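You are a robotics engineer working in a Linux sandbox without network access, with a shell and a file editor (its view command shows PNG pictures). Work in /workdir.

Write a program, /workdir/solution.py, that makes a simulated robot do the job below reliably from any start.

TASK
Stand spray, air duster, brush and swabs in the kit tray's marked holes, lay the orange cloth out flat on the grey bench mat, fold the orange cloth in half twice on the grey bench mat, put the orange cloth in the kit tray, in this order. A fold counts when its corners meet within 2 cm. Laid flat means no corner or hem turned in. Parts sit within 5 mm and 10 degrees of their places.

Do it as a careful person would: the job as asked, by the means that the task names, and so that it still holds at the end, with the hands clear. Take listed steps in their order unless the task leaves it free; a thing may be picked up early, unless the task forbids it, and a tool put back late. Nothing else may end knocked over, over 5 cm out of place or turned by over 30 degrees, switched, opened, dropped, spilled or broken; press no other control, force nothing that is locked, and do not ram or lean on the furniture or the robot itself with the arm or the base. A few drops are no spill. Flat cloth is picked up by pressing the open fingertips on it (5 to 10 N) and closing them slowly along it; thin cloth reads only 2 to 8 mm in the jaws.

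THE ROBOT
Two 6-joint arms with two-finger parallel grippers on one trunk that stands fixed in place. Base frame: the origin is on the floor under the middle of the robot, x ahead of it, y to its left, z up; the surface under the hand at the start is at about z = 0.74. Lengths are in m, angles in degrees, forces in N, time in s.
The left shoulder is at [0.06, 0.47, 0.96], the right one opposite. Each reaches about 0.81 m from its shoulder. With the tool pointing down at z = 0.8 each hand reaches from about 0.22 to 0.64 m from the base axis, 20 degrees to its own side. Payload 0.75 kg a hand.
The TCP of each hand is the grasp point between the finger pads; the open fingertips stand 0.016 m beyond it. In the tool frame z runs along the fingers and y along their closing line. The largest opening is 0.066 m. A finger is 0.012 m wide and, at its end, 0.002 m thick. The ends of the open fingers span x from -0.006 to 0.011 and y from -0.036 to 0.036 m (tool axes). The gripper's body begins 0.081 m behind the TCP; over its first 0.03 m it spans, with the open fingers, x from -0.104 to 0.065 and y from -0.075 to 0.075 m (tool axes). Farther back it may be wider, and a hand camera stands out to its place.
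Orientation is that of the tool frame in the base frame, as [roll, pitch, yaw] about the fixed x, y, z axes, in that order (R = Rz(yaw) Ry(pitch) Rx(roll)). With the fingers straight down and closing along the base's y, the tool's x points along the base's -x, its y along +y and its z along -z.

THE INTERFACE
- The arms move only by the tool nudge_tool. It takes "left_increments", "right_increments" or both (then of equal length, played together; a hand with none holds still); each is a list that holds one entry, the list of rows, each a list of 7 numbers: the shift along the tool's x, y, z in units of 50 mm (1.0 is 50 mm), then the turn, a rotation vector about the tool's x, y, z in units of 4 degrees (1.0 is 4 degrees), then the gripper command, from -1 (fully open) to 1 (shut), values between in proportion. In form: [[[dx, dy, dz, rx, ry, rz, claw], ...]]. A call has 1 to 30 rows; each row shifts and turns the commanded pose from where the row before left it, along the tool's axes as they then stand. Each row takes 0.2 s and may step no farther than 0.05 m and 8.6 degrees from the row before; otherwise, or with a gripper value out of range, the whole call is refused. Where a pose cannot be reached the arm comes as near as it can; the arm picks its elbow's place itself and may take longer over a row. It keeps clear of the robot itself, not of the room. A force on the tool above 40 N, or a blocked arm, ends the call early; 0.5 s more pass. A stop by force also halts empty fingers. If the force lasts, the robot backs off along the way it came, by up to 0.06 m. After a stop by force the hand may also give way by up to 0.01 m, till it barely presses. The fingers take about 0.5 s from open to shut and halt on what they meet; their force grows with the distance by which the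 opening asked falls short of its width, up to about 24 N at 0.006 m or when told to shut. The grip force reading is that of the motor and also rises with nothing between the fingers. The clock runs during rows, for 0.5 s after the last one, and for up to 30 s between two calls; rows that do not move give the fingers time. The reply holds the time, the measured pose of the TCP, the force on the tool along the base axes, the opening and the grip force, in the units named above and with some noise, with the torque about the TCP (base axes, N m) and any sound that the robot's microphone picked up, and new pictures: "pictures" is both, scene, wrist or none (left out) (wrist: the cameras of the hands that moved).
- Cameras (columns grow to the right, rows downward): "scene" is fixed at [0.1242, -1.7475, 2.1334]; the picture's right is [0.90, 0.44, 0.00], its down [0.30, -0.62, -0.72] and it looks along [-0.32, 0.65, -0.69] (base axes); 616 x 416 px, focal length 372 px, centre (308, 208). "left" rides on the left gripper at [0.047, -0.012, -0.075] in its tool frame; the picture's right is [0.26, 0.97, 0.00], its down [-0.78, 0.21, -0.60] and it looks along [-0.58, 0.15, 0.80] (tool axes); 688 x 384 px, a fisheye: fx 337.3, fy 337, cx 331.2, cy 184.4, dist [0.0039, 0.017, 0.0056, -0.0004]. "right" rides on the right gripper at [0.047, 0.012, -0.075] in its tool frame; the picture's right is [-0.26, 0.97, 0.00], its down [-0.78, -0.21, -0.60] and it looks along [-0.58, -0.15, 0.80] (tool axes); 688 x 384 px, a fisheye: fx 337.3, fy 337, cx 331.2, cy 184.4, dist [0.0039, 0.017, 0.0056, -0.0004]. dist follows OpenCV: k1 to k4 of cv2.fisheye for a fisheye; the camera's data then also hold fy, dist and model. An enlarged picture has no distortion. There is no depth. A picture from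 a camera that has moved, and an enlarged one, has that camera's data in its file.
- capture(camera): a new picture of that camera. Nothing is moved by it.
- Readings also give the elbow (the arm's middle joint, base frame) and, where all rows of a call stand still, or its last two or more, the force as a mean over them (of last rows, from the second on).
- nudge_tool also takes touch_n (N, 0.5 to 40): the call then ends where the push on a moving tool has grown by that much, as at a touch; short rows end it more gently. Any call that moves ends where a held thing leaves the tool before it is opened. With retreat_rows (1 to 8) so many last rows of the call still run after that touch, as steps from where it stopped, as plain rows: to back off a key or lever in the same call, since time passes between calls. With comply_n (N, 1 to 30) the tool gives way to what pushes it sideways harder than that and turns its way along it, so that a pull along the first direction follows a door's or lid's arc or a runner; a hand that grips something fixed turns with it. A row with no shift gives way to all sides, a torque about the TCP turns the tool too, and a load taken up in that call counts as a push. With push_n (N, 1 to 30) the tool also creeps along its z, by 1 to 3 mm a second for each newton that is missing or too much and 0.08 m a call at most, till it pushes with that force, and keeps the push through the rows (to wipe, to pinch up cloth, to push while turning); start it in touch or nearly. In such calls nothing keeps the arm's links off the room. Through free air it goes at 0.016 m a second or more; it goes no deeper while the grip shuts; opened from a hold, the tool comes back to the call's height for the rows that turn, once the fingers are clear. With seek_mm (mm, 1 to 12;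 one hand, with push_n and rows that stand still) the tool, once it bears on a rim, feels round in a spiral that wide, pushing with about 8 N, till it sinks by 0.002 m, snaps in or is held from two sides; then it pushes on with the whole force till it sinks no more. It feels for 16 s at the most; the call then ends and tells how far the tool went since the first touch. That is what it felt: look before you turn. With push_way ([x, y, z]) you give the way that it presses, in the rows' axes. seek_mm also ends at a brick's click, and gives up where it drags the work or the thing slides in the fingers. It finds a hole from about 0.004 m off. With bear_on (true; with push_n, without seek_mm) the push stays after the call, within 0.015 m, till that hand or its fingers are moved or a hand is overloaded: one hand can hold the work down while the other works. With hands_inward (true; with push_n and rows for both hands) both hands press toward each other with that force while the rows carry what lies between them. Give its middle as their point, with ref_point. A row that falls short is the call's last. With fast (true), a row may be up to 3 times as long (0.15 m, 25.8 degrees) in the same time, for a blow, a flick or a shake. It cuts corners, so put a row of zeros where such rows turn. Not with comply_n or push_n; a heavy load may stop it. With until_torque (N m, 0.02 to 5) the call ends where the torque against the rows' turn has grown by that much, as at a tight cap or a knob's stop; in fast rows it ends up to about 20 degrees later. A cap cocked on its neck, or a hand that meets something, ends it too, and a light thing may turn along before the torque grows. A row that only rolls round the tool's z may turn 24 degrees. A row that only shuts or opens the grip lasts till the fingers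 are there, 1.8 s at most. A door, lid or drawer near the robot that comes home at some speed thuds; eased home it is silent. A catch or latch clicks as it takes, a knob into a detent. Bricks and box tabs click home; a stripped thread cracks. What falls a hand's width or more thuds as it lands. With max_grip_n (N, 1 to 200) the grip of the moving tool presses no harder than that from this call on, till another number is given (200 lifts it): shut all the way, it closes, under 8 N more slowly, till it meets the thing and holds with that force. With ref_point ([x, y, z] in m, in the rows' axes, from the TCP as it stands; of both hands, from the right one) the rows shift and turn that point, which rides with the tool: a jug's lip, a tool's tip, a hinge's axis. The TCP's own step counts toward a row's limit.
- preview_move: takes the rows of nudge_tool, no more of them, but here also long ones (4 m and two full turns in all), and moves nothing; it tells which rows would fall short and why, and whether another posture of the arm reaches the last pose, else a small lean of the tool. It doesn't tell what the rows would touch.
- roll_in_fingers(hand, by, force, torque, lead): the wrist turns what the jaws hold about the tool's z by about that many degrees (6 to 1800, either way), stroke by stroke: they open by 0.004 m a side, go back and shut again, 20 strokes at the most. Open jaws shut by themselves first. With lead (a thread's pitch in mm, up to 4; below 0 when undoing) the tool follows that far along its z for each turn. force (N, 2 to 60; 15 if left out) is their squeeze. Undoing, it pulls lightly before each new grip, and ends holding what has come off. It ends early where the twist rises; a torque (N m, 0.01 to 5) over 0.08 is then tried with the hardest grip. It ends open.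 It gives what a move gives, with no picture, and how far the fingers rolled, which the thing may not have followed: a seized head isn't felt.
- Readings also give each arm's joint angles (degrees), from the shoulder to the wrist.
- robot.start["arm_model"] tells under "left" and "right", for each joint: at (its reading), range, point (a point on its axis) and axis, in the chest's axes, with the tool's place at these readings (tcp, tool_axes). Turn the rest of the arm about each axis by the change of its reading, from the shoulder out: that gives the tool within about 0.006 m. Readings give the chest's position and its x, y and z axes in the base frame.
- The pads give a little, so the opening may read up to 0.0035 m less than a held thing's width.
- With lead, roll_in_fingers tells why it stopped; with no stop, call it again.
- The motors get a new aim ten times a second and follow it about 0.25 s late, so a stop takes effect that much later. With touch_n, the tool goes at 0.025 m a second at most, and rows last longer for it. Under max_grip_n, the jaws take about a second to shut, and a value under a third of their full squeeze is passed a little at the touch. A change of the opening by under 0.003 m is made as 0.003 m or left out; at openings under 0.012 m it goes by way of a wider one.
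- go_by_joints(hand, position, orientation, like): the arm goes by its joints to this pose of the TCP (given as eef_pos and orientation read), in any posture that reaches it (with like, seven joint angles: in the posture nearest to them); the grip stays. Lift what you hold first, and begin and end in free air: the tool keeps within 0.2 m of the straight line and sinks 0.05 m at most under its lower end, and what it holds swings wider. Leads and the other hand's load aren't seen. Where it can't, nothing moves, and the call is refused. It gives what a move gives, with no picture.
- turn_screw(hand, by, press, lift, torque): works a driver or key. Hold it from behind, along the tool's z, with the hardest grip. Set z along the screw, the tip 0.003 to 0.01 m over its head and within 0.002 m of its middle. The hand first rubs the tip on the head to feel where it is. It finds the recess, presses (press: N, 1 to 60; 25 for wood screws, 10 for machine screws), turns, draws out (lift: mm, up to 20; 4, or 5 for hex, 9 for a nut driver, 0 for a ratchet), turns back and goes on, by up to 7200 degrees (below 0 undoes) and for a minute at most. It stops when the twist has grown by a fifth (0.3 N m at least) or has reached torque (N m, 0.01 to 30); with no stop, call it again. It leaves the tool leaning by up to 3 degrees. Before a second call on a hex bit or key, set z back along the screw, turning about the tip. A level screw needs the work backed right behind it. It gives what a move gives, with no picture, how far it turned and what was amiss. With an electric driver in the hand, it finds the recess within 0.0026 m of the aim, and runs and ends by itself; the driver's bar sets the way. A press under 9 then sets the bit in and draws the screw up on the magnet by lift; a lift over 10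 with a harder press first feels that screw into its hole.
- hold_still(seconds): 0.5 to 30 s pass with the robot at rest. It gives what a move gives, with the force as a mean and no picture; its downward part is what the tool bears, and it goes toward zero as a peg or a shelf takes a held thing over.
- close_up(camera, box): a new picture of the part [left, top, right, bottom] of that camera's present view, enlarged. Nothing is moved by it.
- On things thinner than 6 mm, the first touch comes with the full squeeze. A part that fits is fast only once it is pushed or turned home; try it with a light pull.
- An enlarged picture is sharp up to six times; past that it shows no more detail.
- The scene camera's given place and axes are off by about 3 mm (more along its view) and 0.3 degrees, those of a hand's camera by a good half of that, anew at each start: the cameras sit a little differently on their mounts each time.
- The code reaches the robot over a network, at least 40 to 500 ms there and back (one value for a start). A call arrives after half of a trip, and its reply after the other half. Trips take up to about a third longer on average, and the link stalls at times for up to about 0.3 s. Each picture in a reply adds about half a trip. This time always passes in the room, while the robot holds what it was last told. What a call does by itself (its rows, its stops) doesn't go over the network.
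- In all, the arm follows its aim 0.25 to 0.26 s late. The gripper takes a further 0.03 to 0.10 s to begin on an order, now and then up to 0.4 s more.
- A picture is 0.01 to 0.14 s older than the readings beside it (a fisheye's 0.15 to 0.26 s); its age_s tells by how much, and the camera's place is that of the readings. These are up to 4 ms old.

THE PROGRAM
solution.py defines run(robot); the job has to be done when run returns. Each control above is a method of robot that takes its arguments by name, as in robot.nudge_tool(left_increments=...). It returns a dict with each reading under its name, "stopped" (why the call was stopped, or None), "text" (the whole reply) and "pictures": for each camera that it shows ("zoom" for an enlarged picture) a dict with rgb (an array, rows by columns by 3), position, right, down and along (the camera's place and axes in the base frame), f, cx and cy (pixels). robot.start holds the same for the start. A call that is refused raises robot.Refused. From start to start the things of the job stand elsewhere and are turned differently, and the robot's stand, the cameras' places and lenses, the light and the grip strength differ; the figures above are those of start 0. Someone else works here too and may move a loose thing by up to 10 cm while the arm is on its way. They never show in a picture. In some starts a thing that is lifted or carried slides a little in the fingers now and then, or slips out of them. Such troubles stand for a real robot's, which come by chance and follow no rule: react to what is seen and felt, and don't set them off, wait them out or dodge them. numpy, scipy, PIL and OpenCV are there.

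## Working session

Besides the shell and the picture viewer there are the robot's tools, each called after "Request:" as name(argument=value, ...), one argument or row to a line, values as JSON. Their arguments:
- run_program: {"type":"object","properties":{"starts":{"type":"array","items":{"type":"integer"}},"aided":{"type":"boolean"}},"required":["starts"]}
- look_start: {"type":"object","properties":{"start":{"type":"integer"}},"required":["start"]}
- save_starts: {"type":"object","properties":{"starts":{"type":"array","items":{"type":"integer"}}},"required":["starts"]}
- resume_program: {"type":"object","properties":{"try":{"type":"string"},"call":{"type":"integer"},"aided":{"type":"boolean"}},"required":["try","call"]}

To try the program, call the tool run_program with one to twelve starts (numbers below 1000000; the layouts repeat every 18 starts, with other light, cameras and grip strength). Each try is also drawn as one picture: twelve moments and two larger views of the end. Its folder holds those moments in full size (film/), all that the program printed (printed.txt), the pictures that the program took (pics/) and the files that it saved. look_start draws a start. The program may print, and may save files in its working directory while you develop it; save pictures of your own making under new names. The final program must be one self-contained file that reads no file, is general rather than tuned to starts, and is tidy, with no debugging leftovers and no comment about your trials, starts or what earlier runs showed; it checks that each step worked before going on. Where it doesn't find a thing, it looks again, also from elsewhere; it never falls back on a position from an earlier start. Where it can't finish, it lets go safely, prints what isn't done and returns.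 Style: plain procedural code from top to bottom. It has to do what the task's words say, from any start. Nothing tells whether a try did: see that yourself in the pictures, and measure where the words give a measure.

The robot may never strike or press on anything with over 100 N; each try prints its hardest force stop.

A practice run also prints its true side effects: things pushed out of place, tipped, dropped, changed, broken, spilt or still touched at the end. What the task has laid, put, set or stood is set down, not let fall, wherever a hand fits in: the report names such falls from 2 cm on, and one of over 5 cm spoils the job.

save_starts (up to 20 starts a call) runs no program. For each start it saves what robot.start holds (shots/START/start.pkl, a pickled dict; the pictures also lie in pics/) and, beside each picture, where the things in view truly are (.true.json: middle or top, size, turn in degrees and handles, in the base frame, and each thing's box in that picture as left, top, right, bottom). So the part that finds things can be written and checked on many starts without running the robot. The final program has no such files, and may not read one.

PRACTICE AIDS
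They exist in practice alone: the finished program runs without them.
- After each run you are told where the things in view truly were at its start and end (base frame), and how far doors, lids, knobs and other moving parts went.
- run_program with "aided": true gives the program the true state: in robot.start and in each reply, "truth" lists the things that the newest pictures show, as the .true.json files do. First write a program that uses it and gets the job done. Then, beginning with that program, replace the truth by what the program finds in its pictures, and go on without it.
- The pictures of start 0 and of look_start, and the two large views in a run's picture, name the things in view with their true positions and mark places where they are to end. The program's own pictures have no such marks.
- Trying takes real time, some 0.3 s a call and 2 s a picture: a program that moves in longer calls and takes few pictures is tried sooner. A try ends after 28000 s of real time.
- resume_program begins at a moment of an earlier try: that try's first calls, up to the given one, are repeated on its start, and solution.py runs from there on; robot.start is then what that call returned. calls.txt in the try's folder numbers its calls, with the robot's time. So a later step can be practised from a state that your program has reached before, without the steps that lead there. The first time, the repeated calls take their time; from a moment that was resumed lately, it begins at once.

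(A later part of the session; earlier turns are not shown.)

```bash
cd /workdir; cat dev/src/p60_outline.py dev/src/p65_pinch.py
```

```text
# ---------------------------------------------------------------- seeing the cloth

CLOTH = 0.315
CELL = 0.002
OVERVIEW = (40, 0, 630, 60)


def silhouette(views, z):
    """The cloth's outline at a height, anticlockwise and a cell apart, with how far inside it each cell is; or None."""
    reach = np.add(MAT_HALF, 0.1)
    grid = level_grid(world.mat[:2] - reach, world.mat[:2] + reach, z, CELL)
    votes, seen = cloth_votes(views, grid)
    mask = cv2.morphologyEx((votes > 0.7).astype(np.uint8), cv2.MORPH_OPEN, np.ones((3, 3)))
    contours = cv2.findContours(mask, cv2.RETR_EXTERNAL, cv2.CHAIN_APPROX_NONE)[0]
    contour = max(contours, key=cv2.contourArea, default=None)
    if contour is None or cv2.contourArea(contour) * CELL ** 2 < 0.002:
        return None
    mask = cv2.drawContours(np.zeros_like(mask), [contour], -1, 1, -1)
    points = gaussian_filter1d(grid[contour[:, 0, 1], contour[:, 0, 0]], 0.8, axis=0, mode="wrap")
    if np.cross(points, np.roll(points, -1, 0))[:, 2].sum() < 0:
        points = points[::-1]
    lengths = np.cumsum(norm(points - np.roll(points, 1, 0)))
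    outline = np.column_stack([np.interp(np.arange(0, lengths[-1], CELL), lengths, part, period=lengths[-1])
                               for part in (*points.T[:2], np.full(len(points), TABLE))])
    return Bag(outline=outline, origin=grid[0, 0], depth=cv2.distanceTransform(mask, cv2.DIST_L2, 5) * CELL,
               middle=at_height(grid[mask > 0].mean(0), TABLE), cover=mask.sum() * (CELL / CLOTH) ** 2,
               whole=seen[cv2.dilate(mask, np.ones((7, 7))) > 0].all(), z=z)


def depth_in(shape, points):
    return sample(shape.depth, (points - shape.origin)[..., 1::-1] / CELL)


def bends(shape, arm):
    """By how many degrees the outline turns left at each point, between stretches of this length."""
    ahead, behind = (np.roll(shape.outline, -way * round(arm / CELL), 0) - shape.outline for way in (1, -1))
    return np.degrees(np.arctan2(np.cross(ahead, behind)[:, 2], -(ahead * behind).sum(1)))


def squareness(shape):
    """How much each point of the outline is like a corner of the cloth lying flat, from 0 to 1."""
    return np.exp(-sum(((bends(shape, arm) - angle) / 30) ** 2 for arm, angle in ((0.014, 80), (0.04, 87))))


def likely_hems(shape):
    """Stretches of the outline that may be hems, the likeliest first: their two ends and their length."""
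    bend, square, count = bends(shape, 0.018), squareness(shape), len(shape.outline)
    tips = np.flatnonzero((bend > 40) & (bend == maximum_filter1d(bend, 21, mode="wrap")))
    stretches = [(first, last, 0.0) for first, last in permutations(tips, 2)]
    stretches += [(tip - back, tip - back + 100, 0.03) for tip in tips for back in (0, 100)]
    hems = []
    for first, last, doubt in stretches:
        ends = np.array([first, last]) % count
        chord, arc = norm(np.subtract(*shape.outline[ends])), (last - first) % count * CELL
        if 0.1 < chord < CLOTH + 0.03 and arc < CLOTH + 0.07:
            score = chord - 0.7 * (arc - chord) - 3 * max(chord - CLOTH - 0.008, 0) + 0.03 * square[ends].sum() - doubt
            hems.append(Bag(score=score, ends=shape.outline[ends], length=min(arc + 0.015, CLOTH)))
    return sorted(hems, key=lambda hem: -hem.score)


def four_corners(shape):
    """The outline as a quadrangle, from the near right corner on: corners, sides, and how it departs from them."""
    angle = (cv2.minAreaRect(shape.outline[:, :2].astype(np.float32))[2] + 45) % 90 - 45
    indices = [np.argmax(shape.outline @ heading(angle + way)) for way in (225, 315, 45, 135)]
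    corners = shape.outline[indices]
    sides = np.roll(corners, -1, 0) - corners
    bulges = [np.cross(np.roll(shape.outline, -first, 0)[:(last - first) % len(shape.outline) + 1] - corner, unit(side))[:, 2]
              for first, last, corner, side in zip(indices, np.roll(indices, -1), corners, sides)]
    return Bag(corners=corners, turned=angle, sides=norm(sides), diagonals=norm(corners[:2] - corners[2:]),
               bends=maximum_filter1d(bends(shape, 0.016), 5, mode="wrap")[indices],
               dent=-min(map(min, bulges)), bulge=max(map(max, bulges)))


# ---------------------------------------------------------------- handling cloth
# Here a hand's place is that of its fingertips, with the tool's axes.

FINGERTIP = np.array([0.0035, 0, TIP])
WRIST_POINTS = box_points((-0.03, 0.03), (-0.03, 0.03), (-0.23, -0.11))[::3]
ABOVE_ALL = 0.90
PINCH = 0.045


def tip(hand):
    position, axes = pose(hand)
    return position + axes @ FINGERTIP


def tip_pose(point, axes):
    return np.asarray(point, float) - axes @ FINGERTIP, axes


def leaning(hand, point, axes):
    """The pose with the fingertips at a point and the tool leant toward the shoulder no more than reach asks."""
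    hinge = np.cross(unit(at_height(point - SHOULDER[hand], 0)), UP)
    options = []
    for lean in np.radians(sorted(range(-30, 76, 2), key=lambda angle: abs(angle - 0.1))):
        goal = tip_pose(point, turn(hinge * lean) @ axes)
        options.append((ease(hand, *goal), goal))
        if options[-1][0] > 2:
            break
    return max(options, key=lambda option: option[0])[1]


def glide(paths, step=0.035, rest=0):
    """Takes the fingertips of one hand or both through lists of places, leaning the tools as reach asks."""
    last = {hand: (tip(hand), pose(hand)[1]) for hand in paths}
    poses = {hand: [] for hand in paths}
    for goals in zip(*paths.values()):
        goals = {hand: (np.asarray(point, float), axes) for hand, (point, axes) in zip(paths, goals)}
        count = 1 + int(max(max(norm(point - last[hand][0]) / (1.9 * step),
                                norm(tool_angles(hand, axes) - tool_angles(hand, last[hand][1])) / 14)
                            for hand, (point, axes) in goals.items()))
        for hand, goal in goals.items():
            poses[hand] += [leaning(hand, *each) for each in between(hand, last[hand], goal, np.arange(1, count + 1) / count)]
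        last = goals
    for _ in range(4):
        stopped = move(poses, step, rest)
        if not stopped:
            return
        # Cloth that shifts in the jaws ends a call, though it may well be held still.
        if "left the tool" not in stopped:
            break
        done = np.argmin(sum(norm([position - pose(hand)[0] for position, _ in path]) for hand, path in poses.items()))
        poses = {hand: path[done:] for hand, path in poses.items()}
    raise Missed(stopped)


def hands_gap(left, right):
    clouds = [swept(np.vstack([hand_points(0.03)[::2], WRIST_POINTS]), [each])[0] for each in (left, right)]
    return norm(clouds[0][:, None] - clouds[1]).min()


def watching(hand, centre, distance):
    """A place from which the hand's camera has a point in the middle of what the fingers leave free."""
    hinge = np.cross(unit(at_height(centre - SHOULDER[hand], 0) - [0.1, 0, 0]), UP)
    for lean in range(14, 50, 2):
        axes = turn(hinge * np.radians(lean)) @ tool(-10 * SIDE[hand])
        position = centre - axes @ (CAMERA + [0.03, 0, distance])
        if ease(hand, position, axes) > 3:
            break
    return position + axes @ FINGERTIP, axes


def watch(centre, distance, hands=HANDS):
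    """Pictures of a place on the bench from above."""
    paths = {}
    for hand in hands:
        world.jaws[hand] = OPEN
        paths[hand] = [(at_height(tip(hand), max(tip(hand)[2], ABOVE_ALL)), pose(hand)[1]),
                       watching(hand, at_height(centre, TABLE) + [0, 0.03 * SIDE[hand], 0], distance)]
    glide(paths, 0.045, rest=2)
    return [look(hand, OVERVIEW) for hand in hands]


def see_cloth(centre, layers=1, distance=0.47):
    """The cloth's silhouette; where it isn't wholly in view, the hands look from elsewhere too."""
    views = []
    for places in (STOCK_LOOKS, SURVEY[1:5], SECOND_SURVEY):
        DEV.tag = "layers%d" % layers  #DEV
        views += watch(centre, distance)
        DEV.tag = ""  #DEV
        shape = silhouette(views, TABLE + 0.004 * layers)
        if shape is None:
            views += look_round(places)
            shape = silhouette(views, TABLE + 0.004 * layers)
        if shape is not None:
            report(shape)  #DEV
            if shape.whole or places is SECOND_SURVEY:
                return shape
            centre, distance = shape.middle, 0.5
    raise Failed("the orange cloth was not found")


def bear_down(hands, newtons):
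    """Lowers the fingertips until they press with about this force."""
    for _ in range(12):
        rows = {}
        for hand in hands:
            short = newtons - force(hand)[2]
            if short > 0.2 * newtons:
                position, axes = world.command[hand]
                way = UP + 0.5 * unit(at_height(position - SHOULDER[hand], 0)) * (short > 2.5 and force(hand)[2] > 2.5)
                rows[hand] = [(position - way * min(0.004, short * 0.0006), axes, world.jaws[hand])]
        if not rows:
            return
        send(rows)


def hover(goals, z):
    """Brings the fingertips to just over their places, from straight above."""
    paths = {}
    for hand, (point, axes) in goals.items():
        level = max(tip(hand)[2], z + 0.02) if norm((tip(hand) - point)[:2]) < 0.07 else ABOVE_ALL
        paths[hand] = [(at_height(tip(hand), max(tip(hand)[2], level)), pose(hand)[1]),
                       (at_height(point, min(level, ABOVE_ALL)), axes), (at_height(point, min(level, z + 0.05)), axes)]
    glide(paths, 0.04)
    poses = {hand: tip_pose(at_height(point, z), axes) for hand, (point, axes) in goals.items()}
    stopped = move({hand: [(position + 0.008 * UP, axes)] for hand, (position, axes) in poses.items()}, 0.02)
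    if stopped or move({hand: [(position + (position - pose(hand)[0]) * [1, 1, 0], axes)]
                        for hand, (position, axes) in poses.items()}, 0.02):
        raise Missed("the way down to the cloth is blocked")


def shut(hands, push, drift=np.zeros(3)):
    """Shuts the jaws slowly while they press on the cloth; the tool drifts by this much for each metre that they close."""
    for _ in range(4):
        bear_down(hands, push)
        width = max(opening(hand) for hand in hands)
        widths = [*np.arange(width - 0.005, 0.011, -0.005), 0.0]
        if not send({hand: [(world.command[hand][0] + drift * max(width - max(each, 0.012), 0), world.command[hand][1], each)
                            for each in widths] for hand in hands}):
            return


def holds_cloth(hand):
    return 0.0012 < opening(hand) < 0.03


def pinch(goals, width=PINCH, push=9, layers=1):
    """Pinches up the cloth at the given places and lifts it a little."""
    for more in range(3):
        for hand in goals:
            world.jaws[hand] = min(width + 0.007 * more, OPEN)
        hover(goals, TABLE + 0.006 * layers)
        bear_down(goals, push + 2 * more)
        log("down", [(hand, (tip(hand) - at_height(goals[hand][0], TABLE)) * 1000, force(hand)[2]) for hand in goals])  #DEV
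        shut(goals, push + 2 * more)
        glide({hand: [(tip(hand) + 0.025 * UP, axes)] for hand, (_, axes) in goals.items()}, 0.012)
        log("pinched", [opening(hand) for hand in goals])  #DEV
        goals = {hand: goal for hand, goal in goals.items() if not holds_cloth(hand)}
        if not goals:
            return
    raise Missed("the cloth could not be pinched")


def unpinch(hands, width=0.035):
    """Opens the jaws gently and lifts them off the cloth."""
    for hand in hands:
        world.jaws[hand] = max(opening(hand), 0.008)
    set_jaws({hand: width for hand in hands}, rows=round(width / 0.007))
    glide({hand: [(tip(hand) + 0.06 * UP, pose(hand)[1])] for hand in hands}, 0.015)


def drop_cloth():
    """Lowers whatever cloth is still held as far as there is room, and lets go of it."""
    for hand in HANDS:
        if world.jaws[hand] == 0:
            for drop in np.arange(tip(hand)[2] - TABLE - 0.03, 0, -0.02):
                goal = leaning(hand, tip(hand) - drop * UP, pose(hand)[1])
                if ease(hand, *goal) > 0 and route_margin(hand, [pose(hand), goal], hand_points(OPEN), None) > -0.01:
                    move({hand: [goal]}, 0.02)
                    break
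    set_jaws({hand: max(world.jaws[hand], PINCH) for hand in HANDS}, rows=3)


def pinches(hand, shape, point):
    """Ways to pinch the cloth close to a point of its outline, the best first; at a corner, across it."""
    near = level_grid(point[:2] - 0.05, point[:2] + 0.05, TABLE, CELL).reshape(-1, 3)
    inward = unit(near[(depth_in(shape, near) > 0) & (norm(near - point) < 0.05)].mean(0) - point)
    found = []
    for yaw in np.arange(-165, 166, 15) - 45 * SIDE[hand]:
        half = heading(yaw + 90) * PINCH / 2
        fits = near[np.minimum(depth_in(shape, near + half), depth_in(shape, near - half)) > 0.009]
        if not len(fits):
            continue
        centre = fits[np.argmin(norm(fits - point))]
        for pitch in (0, 10, -10, 20, -20, 30, 40):
            goal = tip_pose(centre, tool(yaw, pitch))
            if (min(ease(hand, *goal), ease(hand, goal[0] + 0.02 * UP, goal[1])) > 3
                    and room(swept(hand_points(PINCH + 0.01), [goal])).min() > 0.012):
                cost = (norm(centre - point) + 0.03 * (heading(yaw + 90) @ inward) ** 2 + 0.0001 * abs(pitch - 5)
                        + 0.00008 * max(0, abs(yaw + 45 * SIDE[hand]) - 60))
                found.append(Bag(cost=cost, point=centre, yaw=yaw, axes=goal[1], tips=(centre + half, centre - half)))
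                break
    return sorted(found, key=lambda each: each.cost)


def carry_cloth(frame, way, holds, step=0.03, rest=0):
    """Takes both hands along a frame's x, one to each side. A row of the way: x, z, half their span, and pitch."""
    glide({hand: [(to_base(frame, (x, SIDE[hand] * half, z)),
                   turn(UP * frame[2]) @ turn((0, -np.radians(pitch), 0)) @ holds[hand])
                  for x, z, half, pitch in way] for hand in HANDS}, step, rest)
    log("carried", [opening(hand) for hand in HANDS], truth_now())  #DEV
```

```bash
cd /workdir; cat dev/src/p70_cloth.py dev/src/p80_run.py dev/r_cloth.py dev/r_all.py dev/build.py
```

```text
# ---------------------------------------------------------------- laying the cloth out

def tray_side():
    """The y of the tray's left side."""
    return to_base(world.tray, box_points(*((-half, half) for half in TRAY_HALF), (0, 0)))[:, 1].max()


def work_centre():
    return np.array([0.43, max(0.0, tray_side() + 0.21), TABLE])


def plan_lift(shape, hem):
    """The best pinches for both hands at the ends of a stretch of the outline, or None."""
    plans = []
    for ends in (hem.ends, hem.ends[::-1]):
        if abs(90 - bearing(ends[0] - ends[1]) % 360) > 120 and bearing(ends[0] - ends[1]) % 360 < 330:
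            continue
        ways = [pinches(hand, shape, end)[:8] for hand, end in zip(HANDS, ends)]
        for grips in sorted(product(*ways), key=lambda pair: pair[0].cost + pair[1].cost):
            across = grips[0].point - grips[1].point
            swing = (270 - bearing(across)) % 360 - 180
            if (all(abs(grip.yaw + swing + 45 * SIDE[hand]) < 135 for hand, grip in zip(HANDS, grips))
                    and hands_gap(*(tip_pose(grip.point, grip.axes) for grip in grips)) > 0.03):
                outward = np.cross(across, UP) @ (shape.middle - grips[0].point) < 0
                span = min(norm(first - second) for first in grips[0].tips for second in grips[1].tips)
                plans.append(Bag(grips=dict(zip(HANDS, grips)), swing=swing, outward=outward,
                                 half=(span + hem.length - norm(ends[0] - ends[1])) / 2 + 0.005,
                                 loss=0.5 * (grips[0].cost + grips[1].cost) + 0.0001 * abs(swing) + 0.012 * outward))
                break
    return min(plans, key=lambda plan: plan.loss, default=None)


def smooth_off(ahead):
    """Lets go by opening the jaws on the cloth while they move outward, which strokes out what they pinched."""
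    move({hand: [tip_pose(at_height(tip(hand), TABLE + 0.006), pose(hand)[1])] for hand in HANDS}, 0.012)
    bear_down(HANDS, 4)
    rows = {}
    for hand in HANDS:
        position, axes = world.command[hand]
        shift = sum(way * (0.025 * abs(axes[:, 1] @ way) + 0.008) for way in (ahead, heading(90 * SIDE[hand])))
        rows[hand] = [(position + shift * (row + 1) / 8, axes, width) for row, width in enumerate(np.linspace(0.006, 0.05, 8))]
    send(rows)
    glide({hand: [(tip(hand) + 0.06 * UP, pose(hand)[1])] for hand in HANDS}, 0.02)


def lift_and_lay(plan):
    """Hangs the cloth from both hands and draws it out over the mat, with the held hem leading."""
    pinch({hand: (grip.point, grip.axes) for hand, grip in plan.grips.items()})
    glide({hand: [(at_height(grip.point, ABOVE_ALL), grip.axes)] for hand, grip in plan.grips.items()}, 0.03)
    holds = {hand: tool(grip.yaw + plan.swing) for hand, grip in plan.grips.items()}
    frame, half = (0.0, work_centre()[1], 0.0), plan.half
    aside = frame[1] - half - SHOULDER["right"][1]
    if plan.outward:
        far = min(0.58, SHOULDER["right"][0] + np.sqrt(0.68 ** 2 - aside ** 2))
        hang = [(0.40, 0.99, half - 0.01, 0), (0.25, 1.05, half, 0)]
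        lay = [(0.29, 1.02, half, 0), (0.34, 0.97, half, 0), (far - 0.1, 0.82, half, 0), (far, 0.757, half, 0)]
    else:
        far = min(0.66, SHOULDER["right"][0] + np.sqrt(0.715 ** 2 - aside ** 2))
        hang = [(0.45, 1.0, half - 0.01, 0), (far, 1.05, half, 30)]
        lay = [(far - 0.06, 1.015, half, 25), (0.43, 0.84, half, 10), (0.36, 0.775, half, 0), (0.315, 0.757, half, 0)]
    carry_cloth(frame, hang, holds, rest=2)
    film((0.48, frame[1], 0.9), tag="hang")  #DEV
    carry_cloth(frame, lay, holds)
    smooth_off(heading(0 if plan.outward else 180))
    return to_base(frame, [(lay[-1][0], side * half, TABLE) for side in (1, -1)])


def fetch(shape):
    """Draws the cloth toward the middle of the free mat with one hand."""
    shift = work_centre() - shape.middle
    for point in sorted(shape.outline[::12], key=lambda point: -point @ shift):
        end = np.clip(point + shift, (0.3, work_centre()[1] - 0.12, 0), (0.58, work_centre()[1] + 0.2, 1))
        for hand in sorted(HANDS, key=lambda hand: norm(end - SHOULDER[hand])):
            for grip in pinches(hand, shape, point)[:1] if norm((end - SHOULDER[hand])[:2]) < 0.68 else ():
                log("fetch", hand, grip.point, end)  #DEV
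                park(OTHER[hand])
                pinch({hand: (grip.point, grip.axes)})
                high = ABOVE_ALL if room(np.linspace(grip.point, end, 12) + 0.04 * UP).min() < 0.06 else TABLE + 0.04
                glide({hand: [(at_height(grip.point, high), grip.axes), (at_height(end, high), grip.axes),
                              (at_height(end, TABLE + 0.018), grip.axes)]}, 0.025)
                unpinch([hand])
                return
    raise Failed("no hand can get at the orange cloth")


def on_mat(shape):
    return (abs(to_frame(world.mat, shape.outline)[:, :2]) < MAT_HALF).all() and room(shape.outline + 0.01 * UP).min() > 0


def lies_flat(shape, slack):
    """Whether the cloth lies square to the robot as a full square, with no corner or hem turned in."""
    form = four_corners(shape)
    return (on_mat(shape) and norm(shape.middle - work_centre()) < 0.07 and abs(form.turned) < 20
            and shape.cover > 0.95 - 2 * slack and form.bends.min() > 68 - 500 * slack and form.dent < 0.012 + slack
            and form.sides.min() > CLOTH - 0.013 - slack and form.diagonals.min() > np.sqrt(2) * CLOTH - 0.014 - slack)


def lay_out(shape):
    """Lifts the cloth by its likeliest hem and lays it anew until it is flat. Returns its silhouette."""
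    tried, fetched = np.empty((0, 2, 3)), False
    for attempt in range(14):
        if lies_flat(shape, 0.002 * np.clip(attempt - 3, 0, 4)):
            return shape
        hems = likely_hems(shape)
        # A stretch that was held last time, or missed, without the cloth coming open is less likely a hem.
        for hem in hems:
            hem.score -= 0.08 * (norm(tried[:, :, None] - hem.ends).min(1).max(1) < 0.07).sum() * (shape.cover < 0.85)
        hems = sorted(hems, key=lambda hem: -hem.score)[:5]
        plans = []
        for hem in hems:
            if not plans or hem.score - 0.03 > max(plans, key=lambda option: option[0])[0]:
                plans += [(hem.score - plan.loss, plan, hem) for plan in [plan_lift(shape, hem)] if plan]
        value, plan, hem = max(plans, key=lambda option: option[0], default=(-1, None, None))
        log("hems", [(round(each.score, 3), each.ends[:, :2].round(3).tolist()) for each in hems[:3]], value, plan and (hem.ends[:, :2], plan.swing, plan.outward, plan.half, [(g.point, g.yaw) for g in plan.grips.values()]))  #DEV
        fetched = plan is None or (not fetched and value < hems[0].score - 0.09 and norm(shape.middle - work_centre()) > 0.04)
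        try:
            if fetched:
                fetch(shape)
            else:
                tried = np.vstack([tried, [hem.ends]])
                tried = lift_and_lay(plan)[None]
        except Missed as trouble:
            log("MISSED", trouble)  #DEV
            drop_cloth()
        shape = see_cloth(work_centre())
    raise Failed("the orange cloth could not be laid out flat")


# ---------------------------------------------------------------- folding
# Each fold is made by pinching both ends of its line, so that the halves hang side by side, and
# drawing them out over the mat. The half that ends on top tends to come out longer.

def on_outline(shape, point, way):
    """Where the outline crosses the line that goes from inside through a point."""
    line = point + np.arange(-0.03, 0.03, 0.0005)[:, None] * way
    return line[max(np.count_nonzero(depth_in(shape, line) > CELL / 2) - 1, 0)]


def fold_first(shape):
    """Folds the flat cloth into a strip that lies along x, its open side to the left. Returns its silhouette."""
    corners = four_corners(shape).corners
    middles = {"right": corners[:2].mean(0), "left": corners[2:].mean(0)}
    across = unit(middles["left"] - middles["right"])
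    along = np.cross(across, UP)
    points = {hand: on_outline(shape, middles[hand], across * SIDE[hand]) - 0.018 * SIDE[hand] * across - 0.003 * along
              for hand in HANDS}
    here = (*(points["left"] + points["right"])[:2] / 2, np.radians(bearing(along)))
    holds, half = {hand: tool(-90 * SIDE[hand], 8) for hand in HANDS}, CLOTH / 2 - 0.011
    pinch({hand: (points[hand], turn(UP * here[2]) @ holds[hand]) for hand in HANDS}, 0.05)
    carry_cloth(here, [(0, 0.84, half, 0), (0, 0.91, half, 0)], holds, 0.025)
    there = (0.42, max(0.08, tray_side() + 0.215), -np.pi / 2)
    carry_cloth((0.43, there[1], -np.pi / 4), [(-0.02, 0.915, half, 0)], holds)
    carry_cloth(there, [(-0.1, 0.91, half, 0)], holds, rest=3)
    carry_cloth(there, [(-0.065, 0.875, half, 0), (0.04, 0.785, half, 0), (0.085, 0.76, half, 0)], holds, 0.025)
    unpinch(HANDS)
    return see_cloth(there, 2)


def folded_once(shape):
    form = four_corners(shape)
    return (on_mat(shape) and abs(form.sides[::2] - CLOTH).max() < 0.014 and abs(form.sides[1::2] - 0.154).max() < 0.011
            and max(form.dent, form.bulge) < 0.014 and form.bends.min() > 60)


def bare_lower_hem(point, outward, axes):
    """Draws the upper layer back from a point of the strip's open side, as a pinch takes only what it touches.

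    Returns the point of the lower hem that is bare then, or None if both layers came along and are held.
    """
    pinch({"left": (point - 0.016 * outward, axes)}, 0.04, 7, layers=2)
    glide({"left": [(at_height(point - 0.046 * outward, TABLE + 0.034), axes)]}, 0.012, rest=2)
    DEV.tag = "peeled"  #DEV
    line = at_height(point, TABLE + 0.004) + np.arange(0.012, -0.028, -0.001)[:, None] * outward
    bare = line[cloth_votes([look("left", NEAR)], line)[0] > 0.5]
    log("bare", len(bare) and (bare[0] - point) @ outward, truth_now())  #DEV
    DEV.tag = ""  #DEV
    if not len(bare):
        glide({"left": [(at_height(point - 0.016 * outward, TABLE + 0.03), axes)]}, 0.012)
        return None
    glide({"left": [(at_height(bare[0] - 0.046 * outward, TABLE + 0.018), axes)]}, 0.012)
    unpinch(["left"], 0.03)
    return at_height(bare[0], TABLE)


def fold_second(shape):
    """Folds the strip into a square with its closed corner at the near right. Returns its silhouette."""
    corners = four_corners(shape).corners
    along = unit(corners[1:3].sum(0) - corners[::3].sum(0))
    across = np.cross(UP, along)
    closed = on_outline(shape, corners[:2].mean(0), -across) + 0.007 * along
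    opened = on_outline(shape, corners[2:].mean(0), across) + 0.004 * along
    holds = {hand: tool(-90 * SIDE[hand], 29) for hand in HANDS}
    axes = {hand: turn(UP * np.radians(bearing(along))) @ holds[hand] for hand in HANDS}
    bare = bare_lower_hem(opened, across, axes["left"])
    points = {"right": closed + 0.013 * across, "left": opened - 0.016 * across if bare is None else bare - 0.01 * across}
    pinch({hand: (points[hand], axes[hand]) for hand in (["right"] if bare is None else HANDS)}, 0.05, layers=2)
    here = (*(points["left"] + points["right"])[:2] / 2, np.radians(bearing(along)))
    half = norm(points["left"] - points["right"]) / 2 + 0.004
    carry_cloth(here, [(0, 0.84, half, 0), (0, 0.92, half, 0)], holds, 0.025)
    there = (0.42, max(0.04, tray_side() + 0.2), 0.0)
    carry_cloth(there, [(0.085, 0.92, half, 0)], holds, rest=3)
    film((0.48, there[1], 0.85), 0.15, tag="hang2")  #DEV
    carry_cloth(there, [(0.05, 0.885, half, 0), (-0.055, 0.795, half, 15), (-0.11, 0.772, half, 20)], holds, 0.025)
    unpinch(HANDS)
    return see_cloth((0.38, there[1]), 3, 0.34)


def folded_twice(shape):
    form = four_corners(shape)
    return (0.135 < form.sides.min() and form.sides.max() < 0.172 and form.diagonals.max() < 0.232
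            and max(form.dent, form.bulge) < 0.016)


# ---------------------------------------------------------------- putting the cloth in the tray

# The way of the cloth's closed corner in the tray's frame: over the left wall, then across the basin.
INTO_TRAY = [(-0.075, 0.16, 0.815), (-0.08, 0.10, 0.825), (-0.07, 0.03, 0.82), (-0.025, -0.04, 0.795), (0.025, -0.072, 0.765)]


def in_tray(shape):
    local = to_frame(world.tray, shape.outline)
    return (local[:, :2] > -np.add(TRAY_HALF, 0.004)).all() and (local[:, :2] < (RACK_X[0] + 0.012, TRAY_HALF[1] + 0.004)).all()


def draw_into_tray(shape, ahead):
    """Takes the folded cloth by the closed corner, which points ahead, and draws it low over the tray's wall.

    It stays flat that way, so its layers keep their places. Returns its silhouette.
    """
    hand = "right"
    corner = max(four_corners(shape).corners, key=lambda point: point @ ahead)
    ahead = unit(corner - shape.middle)
    park("left")
    world.jaws[hand] = 0.054
    hover({hand: (corner - 0.025 * ahead, tool(bearing(ahead) % 360 - 270, 0, 8))}, TABLE + 0.02)
    shut([hand], 7, -0.3 * ahead)
    log("swept", opening(hand), (tip(hand) - corner) * 1000, truth_now())  #DEV
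    way = [point for point in to_base(world.tray, INTO_TRAY) if point[1] < tip(hand)[1] - 0.02]
    way.insert(0, at_height(tip(hand) + 0.03 * unit(way[0] - tip(hand)), tip(hand)[2] + 0.035))
    path, tail = [], tip(hand) - 0.17 * ahead
    for first, second in zip([tip(hand)] + way, way):
        for point in np.linspace(first, second, 20):
            ahead = unit(at_height(point - tail, 0))
            tail = point - 0.17 * ahead
        path.append((second, tool(bearing(ahead) % 360 - 270, np.interp(to_frame(world.tray, second)[0], (-0.07, 0.025), (0, 14)))))
    glide({hand: path}, 0.02)
    log("drawn", opening(hand), truth_now())  #DEV
    unpinch([hand], 0.04)
    views = watch(to_base(world.tray, (-0.04, 0.06, 0)), 0.4, [hand])
    film((world.tray[0] - 0.03, world.tray[1], 0.78), 0.15, "end")  #DEV
    shape = silhouette(views, TABLE + 0.016)
    report(shape)  #DEV
    return shape


# ---------------------------------------------------------------- the job

def fold_cloth():
    """Lays the cloth out and folds it twice, beginning anew where a fold isn't true. Returns its silhouette."""
    shape = see_cloth(work_centre())
    for _ in range(4):
        shape = lay_out(shape)
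        log("FLAT")  #DEV
        try:
            shape = fold_first(shape)
            if folded_once(shape):
                log("FOLDED1")  #DEV
                shape = fold_second(shape)
                if on_mat(shape) and folded_twice(shape):
                    log("FOLDED2")  #DEV
                    return shape
        except Missed as trouble:
            log("MISSED", trouble)  #DEV
            drop_cloth()
            shape = see_cloth(work_centre())
    raise Failed("the orange cloth could not be folded")


def do_cloth():
    world.heap = []
    shape = draw_into_tray(fold_cloth(), heading(225))
    log("END", shape is not None and in_tray(shape), shape is not None and folded_twice(shape))  #DEV


def run(robot):
    resumed(robot)
    stock()
    try:
        do_cloth()
    except Failed as e:
        print('FAILED', e); log('FAILED', e)
def run(robot):
    begin(Spy(robot))
    views = cached_calibration()
    try:
        take_stock(views) if views else search_items()
        for name in ITEMS:
            stand_item(name)
        park(*HANDS)
        log('ITEMS DONE')
        do_cloth()
    except Failed as e:
        print('FAILED', e); log('FAILED', e)
import sys, glob, os
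# build.py out [final] extra_files...
out=sys.argv[1]; final='final' in sys.argv
extra=[a for a in sys.argv[2:] if a!='final']
txt=''.join(open(f).read() for f in sorted(glob.glob('/workdir/dev/src/p*.py')))
if final:
    txt=''.join(l for l in txt.splitlines(True) if '#DEV' not in l).rstrip()+'\n'
else:
    txt+=open('/workdir/dev/devtools.py').read()
txt+=''.join('\n'+open(f).read() for f in extra)
compile(txt,out,'exec')
open(out,'w').write(txt)
```

```bash
cd /workdir; cat dev/src/p10_base.py dev/src/p20_move.py dev/src/p35_survey.py
```

```text
"""Stands four cleaning things in the kit tray, spreads the cloth, folds it twice and stows it.

The arms' readings are first calibrated against the mat's edges and the tray's holes; all
places below are in that corrected base frame.
"""
from itertools import combinations, permutations, product
from types import SimpleNamespace as Bag

import cv2
import numpy as np
from scipy.ndimage import gaussian_filter1d, maximum_filter1d
from scipy.optimize import least_squares
from scipy.spatial.transform import Rotation

# ---------------------------------------------------------------- dimensions (m)

HANDS = ("left", "right")
SIDE = {"left": 1, "right": -1}
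OTHER = {"left": "right", "right": "left"}
SHOULDER = {hand: np.array([0.06, 0.47 * SIDE[hand], 0.96]) for hand in HANDS}
UPPER_ARM, FOREARM, HAND_LENGTH = 0.3059, 0.300, 0.1997
JOINT_RANGE = np.array([(-175, 175), (-182, -8.8), (-9, 166), (-175, 175), (-105, 126), (-175, 175)])
TIP = 0.016
OPEN = 0.066
UP = np.array([0.0, 0.0, 1.0])
DOWN = np.diag([-1.0, 1.0, -1.0])

TABLE = 0.74
MAT_HALF = (0.3411, 0.3718)
TRAY_HALF = (0.155, 0.111)
RACK_TOP = TABLE + 0.0344
RACK_X = (0.072, 0.1517)
RACK_HALF_WIDTH = 0.1075
TRAY_FLOOR = TABLE + 0.004
HOLE_X = 0.1163
HOLES = {"spray": (0.0787, 0.0161), "air duster": (0.0228, 0.0196),
         "brush": (-0.0314, 0.0095), "swabs": (-0.0795, 0.0130)}
PLATFORM_FRONT, PLATFORM_TOP = 0.185, 0.848

# Each item is a cylinder with a coloured band and a cap; its colour goes up to "dyed", and it is
# gripped at "grip" over its foot.
ITEMS = {"spray": Bag(radius=0.0153, band=(0.0135, 0.0689), dyed=0.068, cap=0.009, height=0.110, grip=0.060),
         "air duster": Bag(radius=0.0188, band=(0.0055, 0.0912), dyed=0.091, cap=0.012, height=0.124, grip=0.074),
         "brush": Bag(radius=0.0088, band=(0.0005, 0.0649), dyed=0.064, cap=0.009, height=0.097, grip=0.059),
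         "swabs": Bag(radius=0.0122, band=(0.007, 0.0649), dyed=0.086, cap=0.013, height=0.086, grip=0.074)}

# Colours: direction in the plane of blueness and greenness, how narrow it is, and the least strength.
COLOURS = {"spray": (-1, 2.5, 0.15), "air duster": (200, 4.0, 0.15), "brush": (88, 2.0, 0.33),
           "swabs": (287, 2.0, 0.11), "cloth": (177, 2.2, 0.22)}
# Close to, an item also mirrors the cloth, so its colour is taken less narrowly.
HELD_COLOURS = {"spray": (-1, 1.2, 0.15), "air duster": (200, 4.0, 0.15), "brush": (98, 0.7, 0.33),
                "swabs": (275, 0.7, 0.14)}

# Spread of an arm's reading errors: six joint zeros, the shift and lean of its foot, and the
# shift and turn of its camera on the mount.
ERROR_SPREAD = np.r_[np.radians([0.8, 0.8, 0.8, 3, 3, 3]), [0.012] * 3, [0.006] * 2,
                     [0.0018] * 3, [0.003] * 3]
JOINT_PLAY = np.radians(0.07)

world = Bag()


class Failed(Exception):
    """A step of the job can't be done."""


class Missed(Failed):
    """One go at a step came to nothing; after a new look it can be tried again."""


# ---------------------------------------------------------------- geometry

def unit(vector):
    vector = np.asarray(vector, float)
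    return vector / np.maximum(np.linalg.norm(vector, axis=-1, keepdims=True), 1e-12)


def norm(vector):
    return np.linalg.norm(vector, axis=-1)


def turn(rotation_vector):
    return cv2.Rodrigues(np.array(rotation_vector, float))[0]


def turn_between(first, second):
    """Rotation vector, in base axes, that takes one orientation to the other."""
    return Rotation.from_matrix(second @ first.T).as_rotvec()


def heading(degrees):
    return np.array([np.cos(np.radians(degrees)), np.sin(np.radians(degrees)), 0.0])


def bearing(vector):
    return np.degrees(np.arctan2(vector[1], vector[0]))


def at_height(point, z):
    return np.array([point[0], point[1], z])


def tool(yaw=0.0, pitch=0.0, roll=0.0):
    """Fingers down, the camera looking toward yaw; pitch swings the tips that way, roll to its left."""
    return Rotation.from_euler("xyz", [roll, -pitch, yaw], degrees=True).as_matrix() @ DOWN


def tool_angles(hand, axes):
    """Yaw, pitch and roll of the tool, the yaw within the range of the hand's wrist."""
    roll, pitch, yaw = Rotation.from_matrix(axes @ DOWN).as_euler("xyz", degrees=True)
    middle = -45 * SIDE[hand]
    return np.array([(yaw - middle + 180) % 360 - 180 + middle, -pitch, roll])


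def between(hand, first, second, shares):
    """Poses on the straight way from one pose to another."""
    start, end = tool_angles(hand, first[1]), tool_angles(hand, second[1])
    return [(first[0] + share * (second[0] - first[0]), tool(*(start + share * (end - start)))) for share in shares]


def to_base(frame, points):
    """Points given in a frame (x, y, turn about the vertical), in base coordinates."""
    return np.asarray(points, float) @ turn(UP * frame[2]).T + [frame[0], frame[1], 0]


def to_frame(frame, points):
    return (np.asarray(points, float) - [frame[0], frame[1], 0]) @ turn(UP * frame[2])


# ---------------------------------------------------------------- the arms' kinematics

def posture(hand, position, axes):
    """Joint angles, joint axes and points on them that bring the tool to a pose, elbow up."""
    shoulder = SHOULDER[hand]
    wrist = position - HAND_LENGTH * axes[:, 2]
    span = wrist - shoulder
    reach = norm(span)
    out = unit(at_height(span, 0))
    across = np.array([-out[1], out[0], 0])
    bend = (UPPER_ARM ** 2 + reach ** 2 - FOREARM ** 2) / (2 * UPPER_ARM * reach)
    rise = np.arctan2(span[2], span @ out) + np.arccos(np.clip(bend, -1, 1))
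    elbow = shoulder + UPPER_ARM * (np.cos(rise) * out + np.sin(rise) * UP)
    forearm = unit(wrist - elbow)
    hinge = unit(np.cross(forearm, axes[:, 2]))
    angles = np.degrees([
        np.arctan2(out[1], out[0]), -rise, rise - np.arctan2(forearm[2], forearm @ out),
        np.arctan2(np.cross(across, hinge) @ forearm, across @ hinge),
        np.arccos(np.clip(forearm @ axes[:, 2], -1, 1)),
        np.arctan2(np.cross(hinge, axes[:, 1]) @ axes[:, 2], hinge @ axes[:, 1])])
    return Bag(angles=angles, reach=reach, elbow=elbow, wrist=wrist,
               axes=np.array([UP, across, across, forearm, hinge, axes[:, 2]]),
               points=np.array([shoulder, shoulder, elbow, wrist, wrist, wrist]))


def correction(hand, arm, play=0.0):
    """Rotation and shift that take what is read in a posture to where it truly is."""
    error = world.error[hand]
    rotation = turn([error[9], error[10], 0])
    shift = SHOULDER[hand] - rotation @ SHOULDER[hand] + error[6:9]
    for axis, point, angle in zip(arm.axes, arm.points, error[:6] + play):
        step = turn(axis * angle)
        shift = shift + rotation @ (point - step @ point)
        rotation = rotation @ step
    return rotation, shift


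def true_pose(hand, position, axes):
    rotation, shift = correction(hand, posture(hand, position, axes))
    return rotation @ position + shift, rotation @ axes


def motor_pose(hand, position, axes):
    """The pose to ask for so that the tool truly gets to this one."""
    asked = position, axes
    for _ in range(3):
        rotation, shift = correction(hand, posture(hand, *asked))
        asked = rotation.T @ (position - shift), rotation.T @ axes
    return asked


def ease(hand, position, axes):
    """How far a pose is from the arm's limits, in degrees of joint travel; below 0 it is out of reach."""
    arm = posture(hand, np.asarray(position, float), axes)
    if arm.reach > UPPER_ARM + FOREARM:
        return -20 - 1000 * (arm.reach - UPPER_ARM - FOREARM)
    room = np.minimum(arm.angles - JOINT_RANGE[:, 0], JOINT_RANGE[:, 1] - arm.angles)
    return min(room[1], (room[[0, 3, 4, 5]] - 6).min(), (arm.angles[2] - 20) / 2, arm.angles[4] - 15)


# ---------------------------------------------------------------- moving

def reading(hand):
    axes = Rotation.from_euler("xyz", world.reply[hand + "_orientation"], degrees=True).as_matrix()
    return np.array(world.reply[hand + "_eef_pos"], float), axes


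def pose(hand):
    return true_pose(hand, *reading(hand))


def opening(hand):
    return world.reply[hand + "_width"]


def force(hand):
    return np.array(world.reply.get(hand + "_mean force", world.reply[hand + "_wrist_force"]), float)


def claw(width):
    return float(np.clip(1 - 2 * width / OPEN, -1, 1))


def send(rows, **options):
    """Plays rows of (position, axes, opening) in motor terms. Returns why it stopped, or None."""
    for first in range(0, len(next(iter(rows.values()))), 30):
        increments = {}
        for hand, poses in rows.items():
            steps = []
            for position, axes, width in poses[first:first + 30]:
                last_position, last_axes = world.command[hand]
                shift = last_axes.T @ (position - last_position) / 0.05
                twist = Rotation.from_matrix(last_axes.T @ axes).as_rotvec(degrees=True) / 4
                steps.append([*map(float, shift), *map(float, twist), claw(width)])
                world.command[hand], world.jaws[hand] = (position, axes), width
            increments[hand + "_increments"] = [steps]
        world.reply = world.robot.nudge_tool(**increments, **options)
        stopped = world.reply["stopped"]
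        if stopped or "out of reach" in world.reply["text"]:
            for hand in rows:
                world.command[hand] = reading(hand)
                if not stopped:
                    recommand(hand, *reading(hand))
            return stopped or "out of reach"
    return None


def recommand(hand, position, axes):
    """Makes the commanded pose known again by asking for a pose close by as a whole."""
    try:
        world.reply = world.robot.go_by_joints(
            hand=hand, position=position.tolist(), like=list(world.reply[hand + "_joint angles"]),
            orientation=Rotation.from_matrix(axes).as_euler("xyz", degrees=True).tolist())
        world.command[hand] = reading(hand) if world.reply["stopped"] else (position, axes)
    except world.robot.Refused:
        world.command[hand] = reading(hand)


def move(paths, step=0.035, rest=0, **options):
    """Takes one hand or both through lists of true poses, leg by leg together, in straight lines."""
    rows = {hand: [] for hand in paths}
    last = dict(world.command)
    for leg in range(max(len(path) for path in paths.values())):
        goals = {hand: path[min(leg, len(path) - 1)] for hand, path in paths.items()}
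        goals = {hand: motor_pose(hand, np.asarray(goal[0], float), goal[1]) for hand, goal in goals.items()}
        count = 1
        for hand, goal in goals.items():
            yaw, pitch, roll = abs(tool_angles(hand, goal[1]) - tool_angles(hand, last[hand][1]))
            count = max(count, int(np.ceil(norm(goal[0] - last[hand][0]) / step)),
                        int(np.ceil((np.hypot(yaw, pitch) + roll) / min(8.0, 3 + 150 * step))))
        for hand, goal in goals.items():
            rows[hand] += [(*row, world.jaws[hand])
                           for row in between(hand, last[hand], goal, np.arange(1, count + 1) / count)]
        last.update(goals)
    return send({hand: poses + poses[-1:] * rest for hand, poses in rows.items()}, **options)


def settle(goals, within=0.001, tries=4):
    """Takes up the joints' friction until the hands are at their goals."""
    for _ in range(tries):
        rows = {}
        for hand, (position, axes) in goals.items():
            wanted, now = motor_pose(hand, np.asarray(position, float), axes), reading(hand)
            shift, twist = wanted[0] - now[0], turn_between(now[1], wanted[1])
            if norm(shift) > within or norm(twist) > 10 * within:
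                shift *= min(1, 0.02 / norm(shift))
                twist *= min(1, 0.05 / max(norm(twist), 1e-9))
                position, axes = world.command[hand]
                rows[hand] = [(position + shift, turn(twist) @ axes, world.jaws[hand])]
        if not rows or send(rows):
            return


def press(hand, newtons, widths, **options):
    """Presses straight down while the jaws go through these openings. Call rise() afterwards."""
    down = [float(part) for part in pose(hand)[1].T @ -UP]
    stopped = send({hand: [(*world.command[hand], width) for width in widths]}, push_n=newtons, push_way=down, **options)
    if not stopped:
        world.command[hand] = reading(hand)[0] - 0.002 * newtons * UP, world.command[hand][1]
    return stopped


def rise(hand, goal, step=0.015):
    """Moves off after pressing, which leaves the commanded pose unknown, and makes it known again."""
    stopped = move({hand: [goal]}, step)
    position, axes = motor_pose(hand, *goal)
    if not stopped and norm(position - reading(hand)[0]) < 0.04:
        recommand(hand, position, axes)
    return stopped


def set_jaws(widths, rows=1, rest=0, **options):
    """Opens or shuts the jaws of one hand or both over some rows."""
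    return send({hand: [(*world.command[hand], value) for value in
                        [*np.linspace(world.jaws[hand], width, rows + 1)[1:], *[width] * rest]]
                 for hand, width in widths.items()}, **options)


# Poses of the left hand for the first look round (x, y, z, yaw, pitch, roll); the right one mirrors them.
SURVEY = [(0.33, 0.14, 1.06, 0, 15, 0), (0.31, 0.15, 0.98, -38, 0, -15), (0.36, 0.30, 1.05, -45, 20, 10),
          (0.50, 0.29, 0.98, -10, 10, -20), (0.45, 0.22, 1.02, 40, 22, 10), (0.34, 0.28, 0.97, 35, -10, -10),
          (0.42, 0.20, 0.96, 5, -10, 16)]
SECOND_SURVEY = [(0.53, 0.24, 1.05, 15, 28, -10), (0.36, 0.36, 1.06, 25, 10, 15), (0.30, 0.22, 1.06, -20, -15, 0),
                 (0.42, 0.15, 1.0, -55, 10, -8)]


def mirrored(hand, x, y, z, yaw, pitch, roll):
    return np.array([x, y * SIDE[hand], z]), tool(yaw * SIDE[hand], pitch, roll * SIDE[hand])


def begin(robot):
    world.robot, world.reply = robot, robot.start
    world.error = {hand: np.zeros(17) for hand in HANDS}
    world.command = {hand: reading(hand) for hand in HANDS}
    world.jaws = {hand: OPEN for hand in HANDS}
    world.mat = world.tray = None
    world.filled, world.places, world.held, world.heap = set(), {}, {}, []


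def calibrate():
    """Looks round with both hands until the mat, the tray and the arms' errors are known."""
    views = []
    for poses in (SURVEY, SECOND_SURVEY):
        for place in poses:
            move({hand: [mirrored(hand, *place)] for hand in HANDS}, rest=1)
            views += [look(hand) for hand in HANDS]
        if fit_calibration(views):
            return views
        world.error = {hand: np.zeros(17) for hand in HANDS}
    raise Failed("the mat and the kit tray were not found")
```

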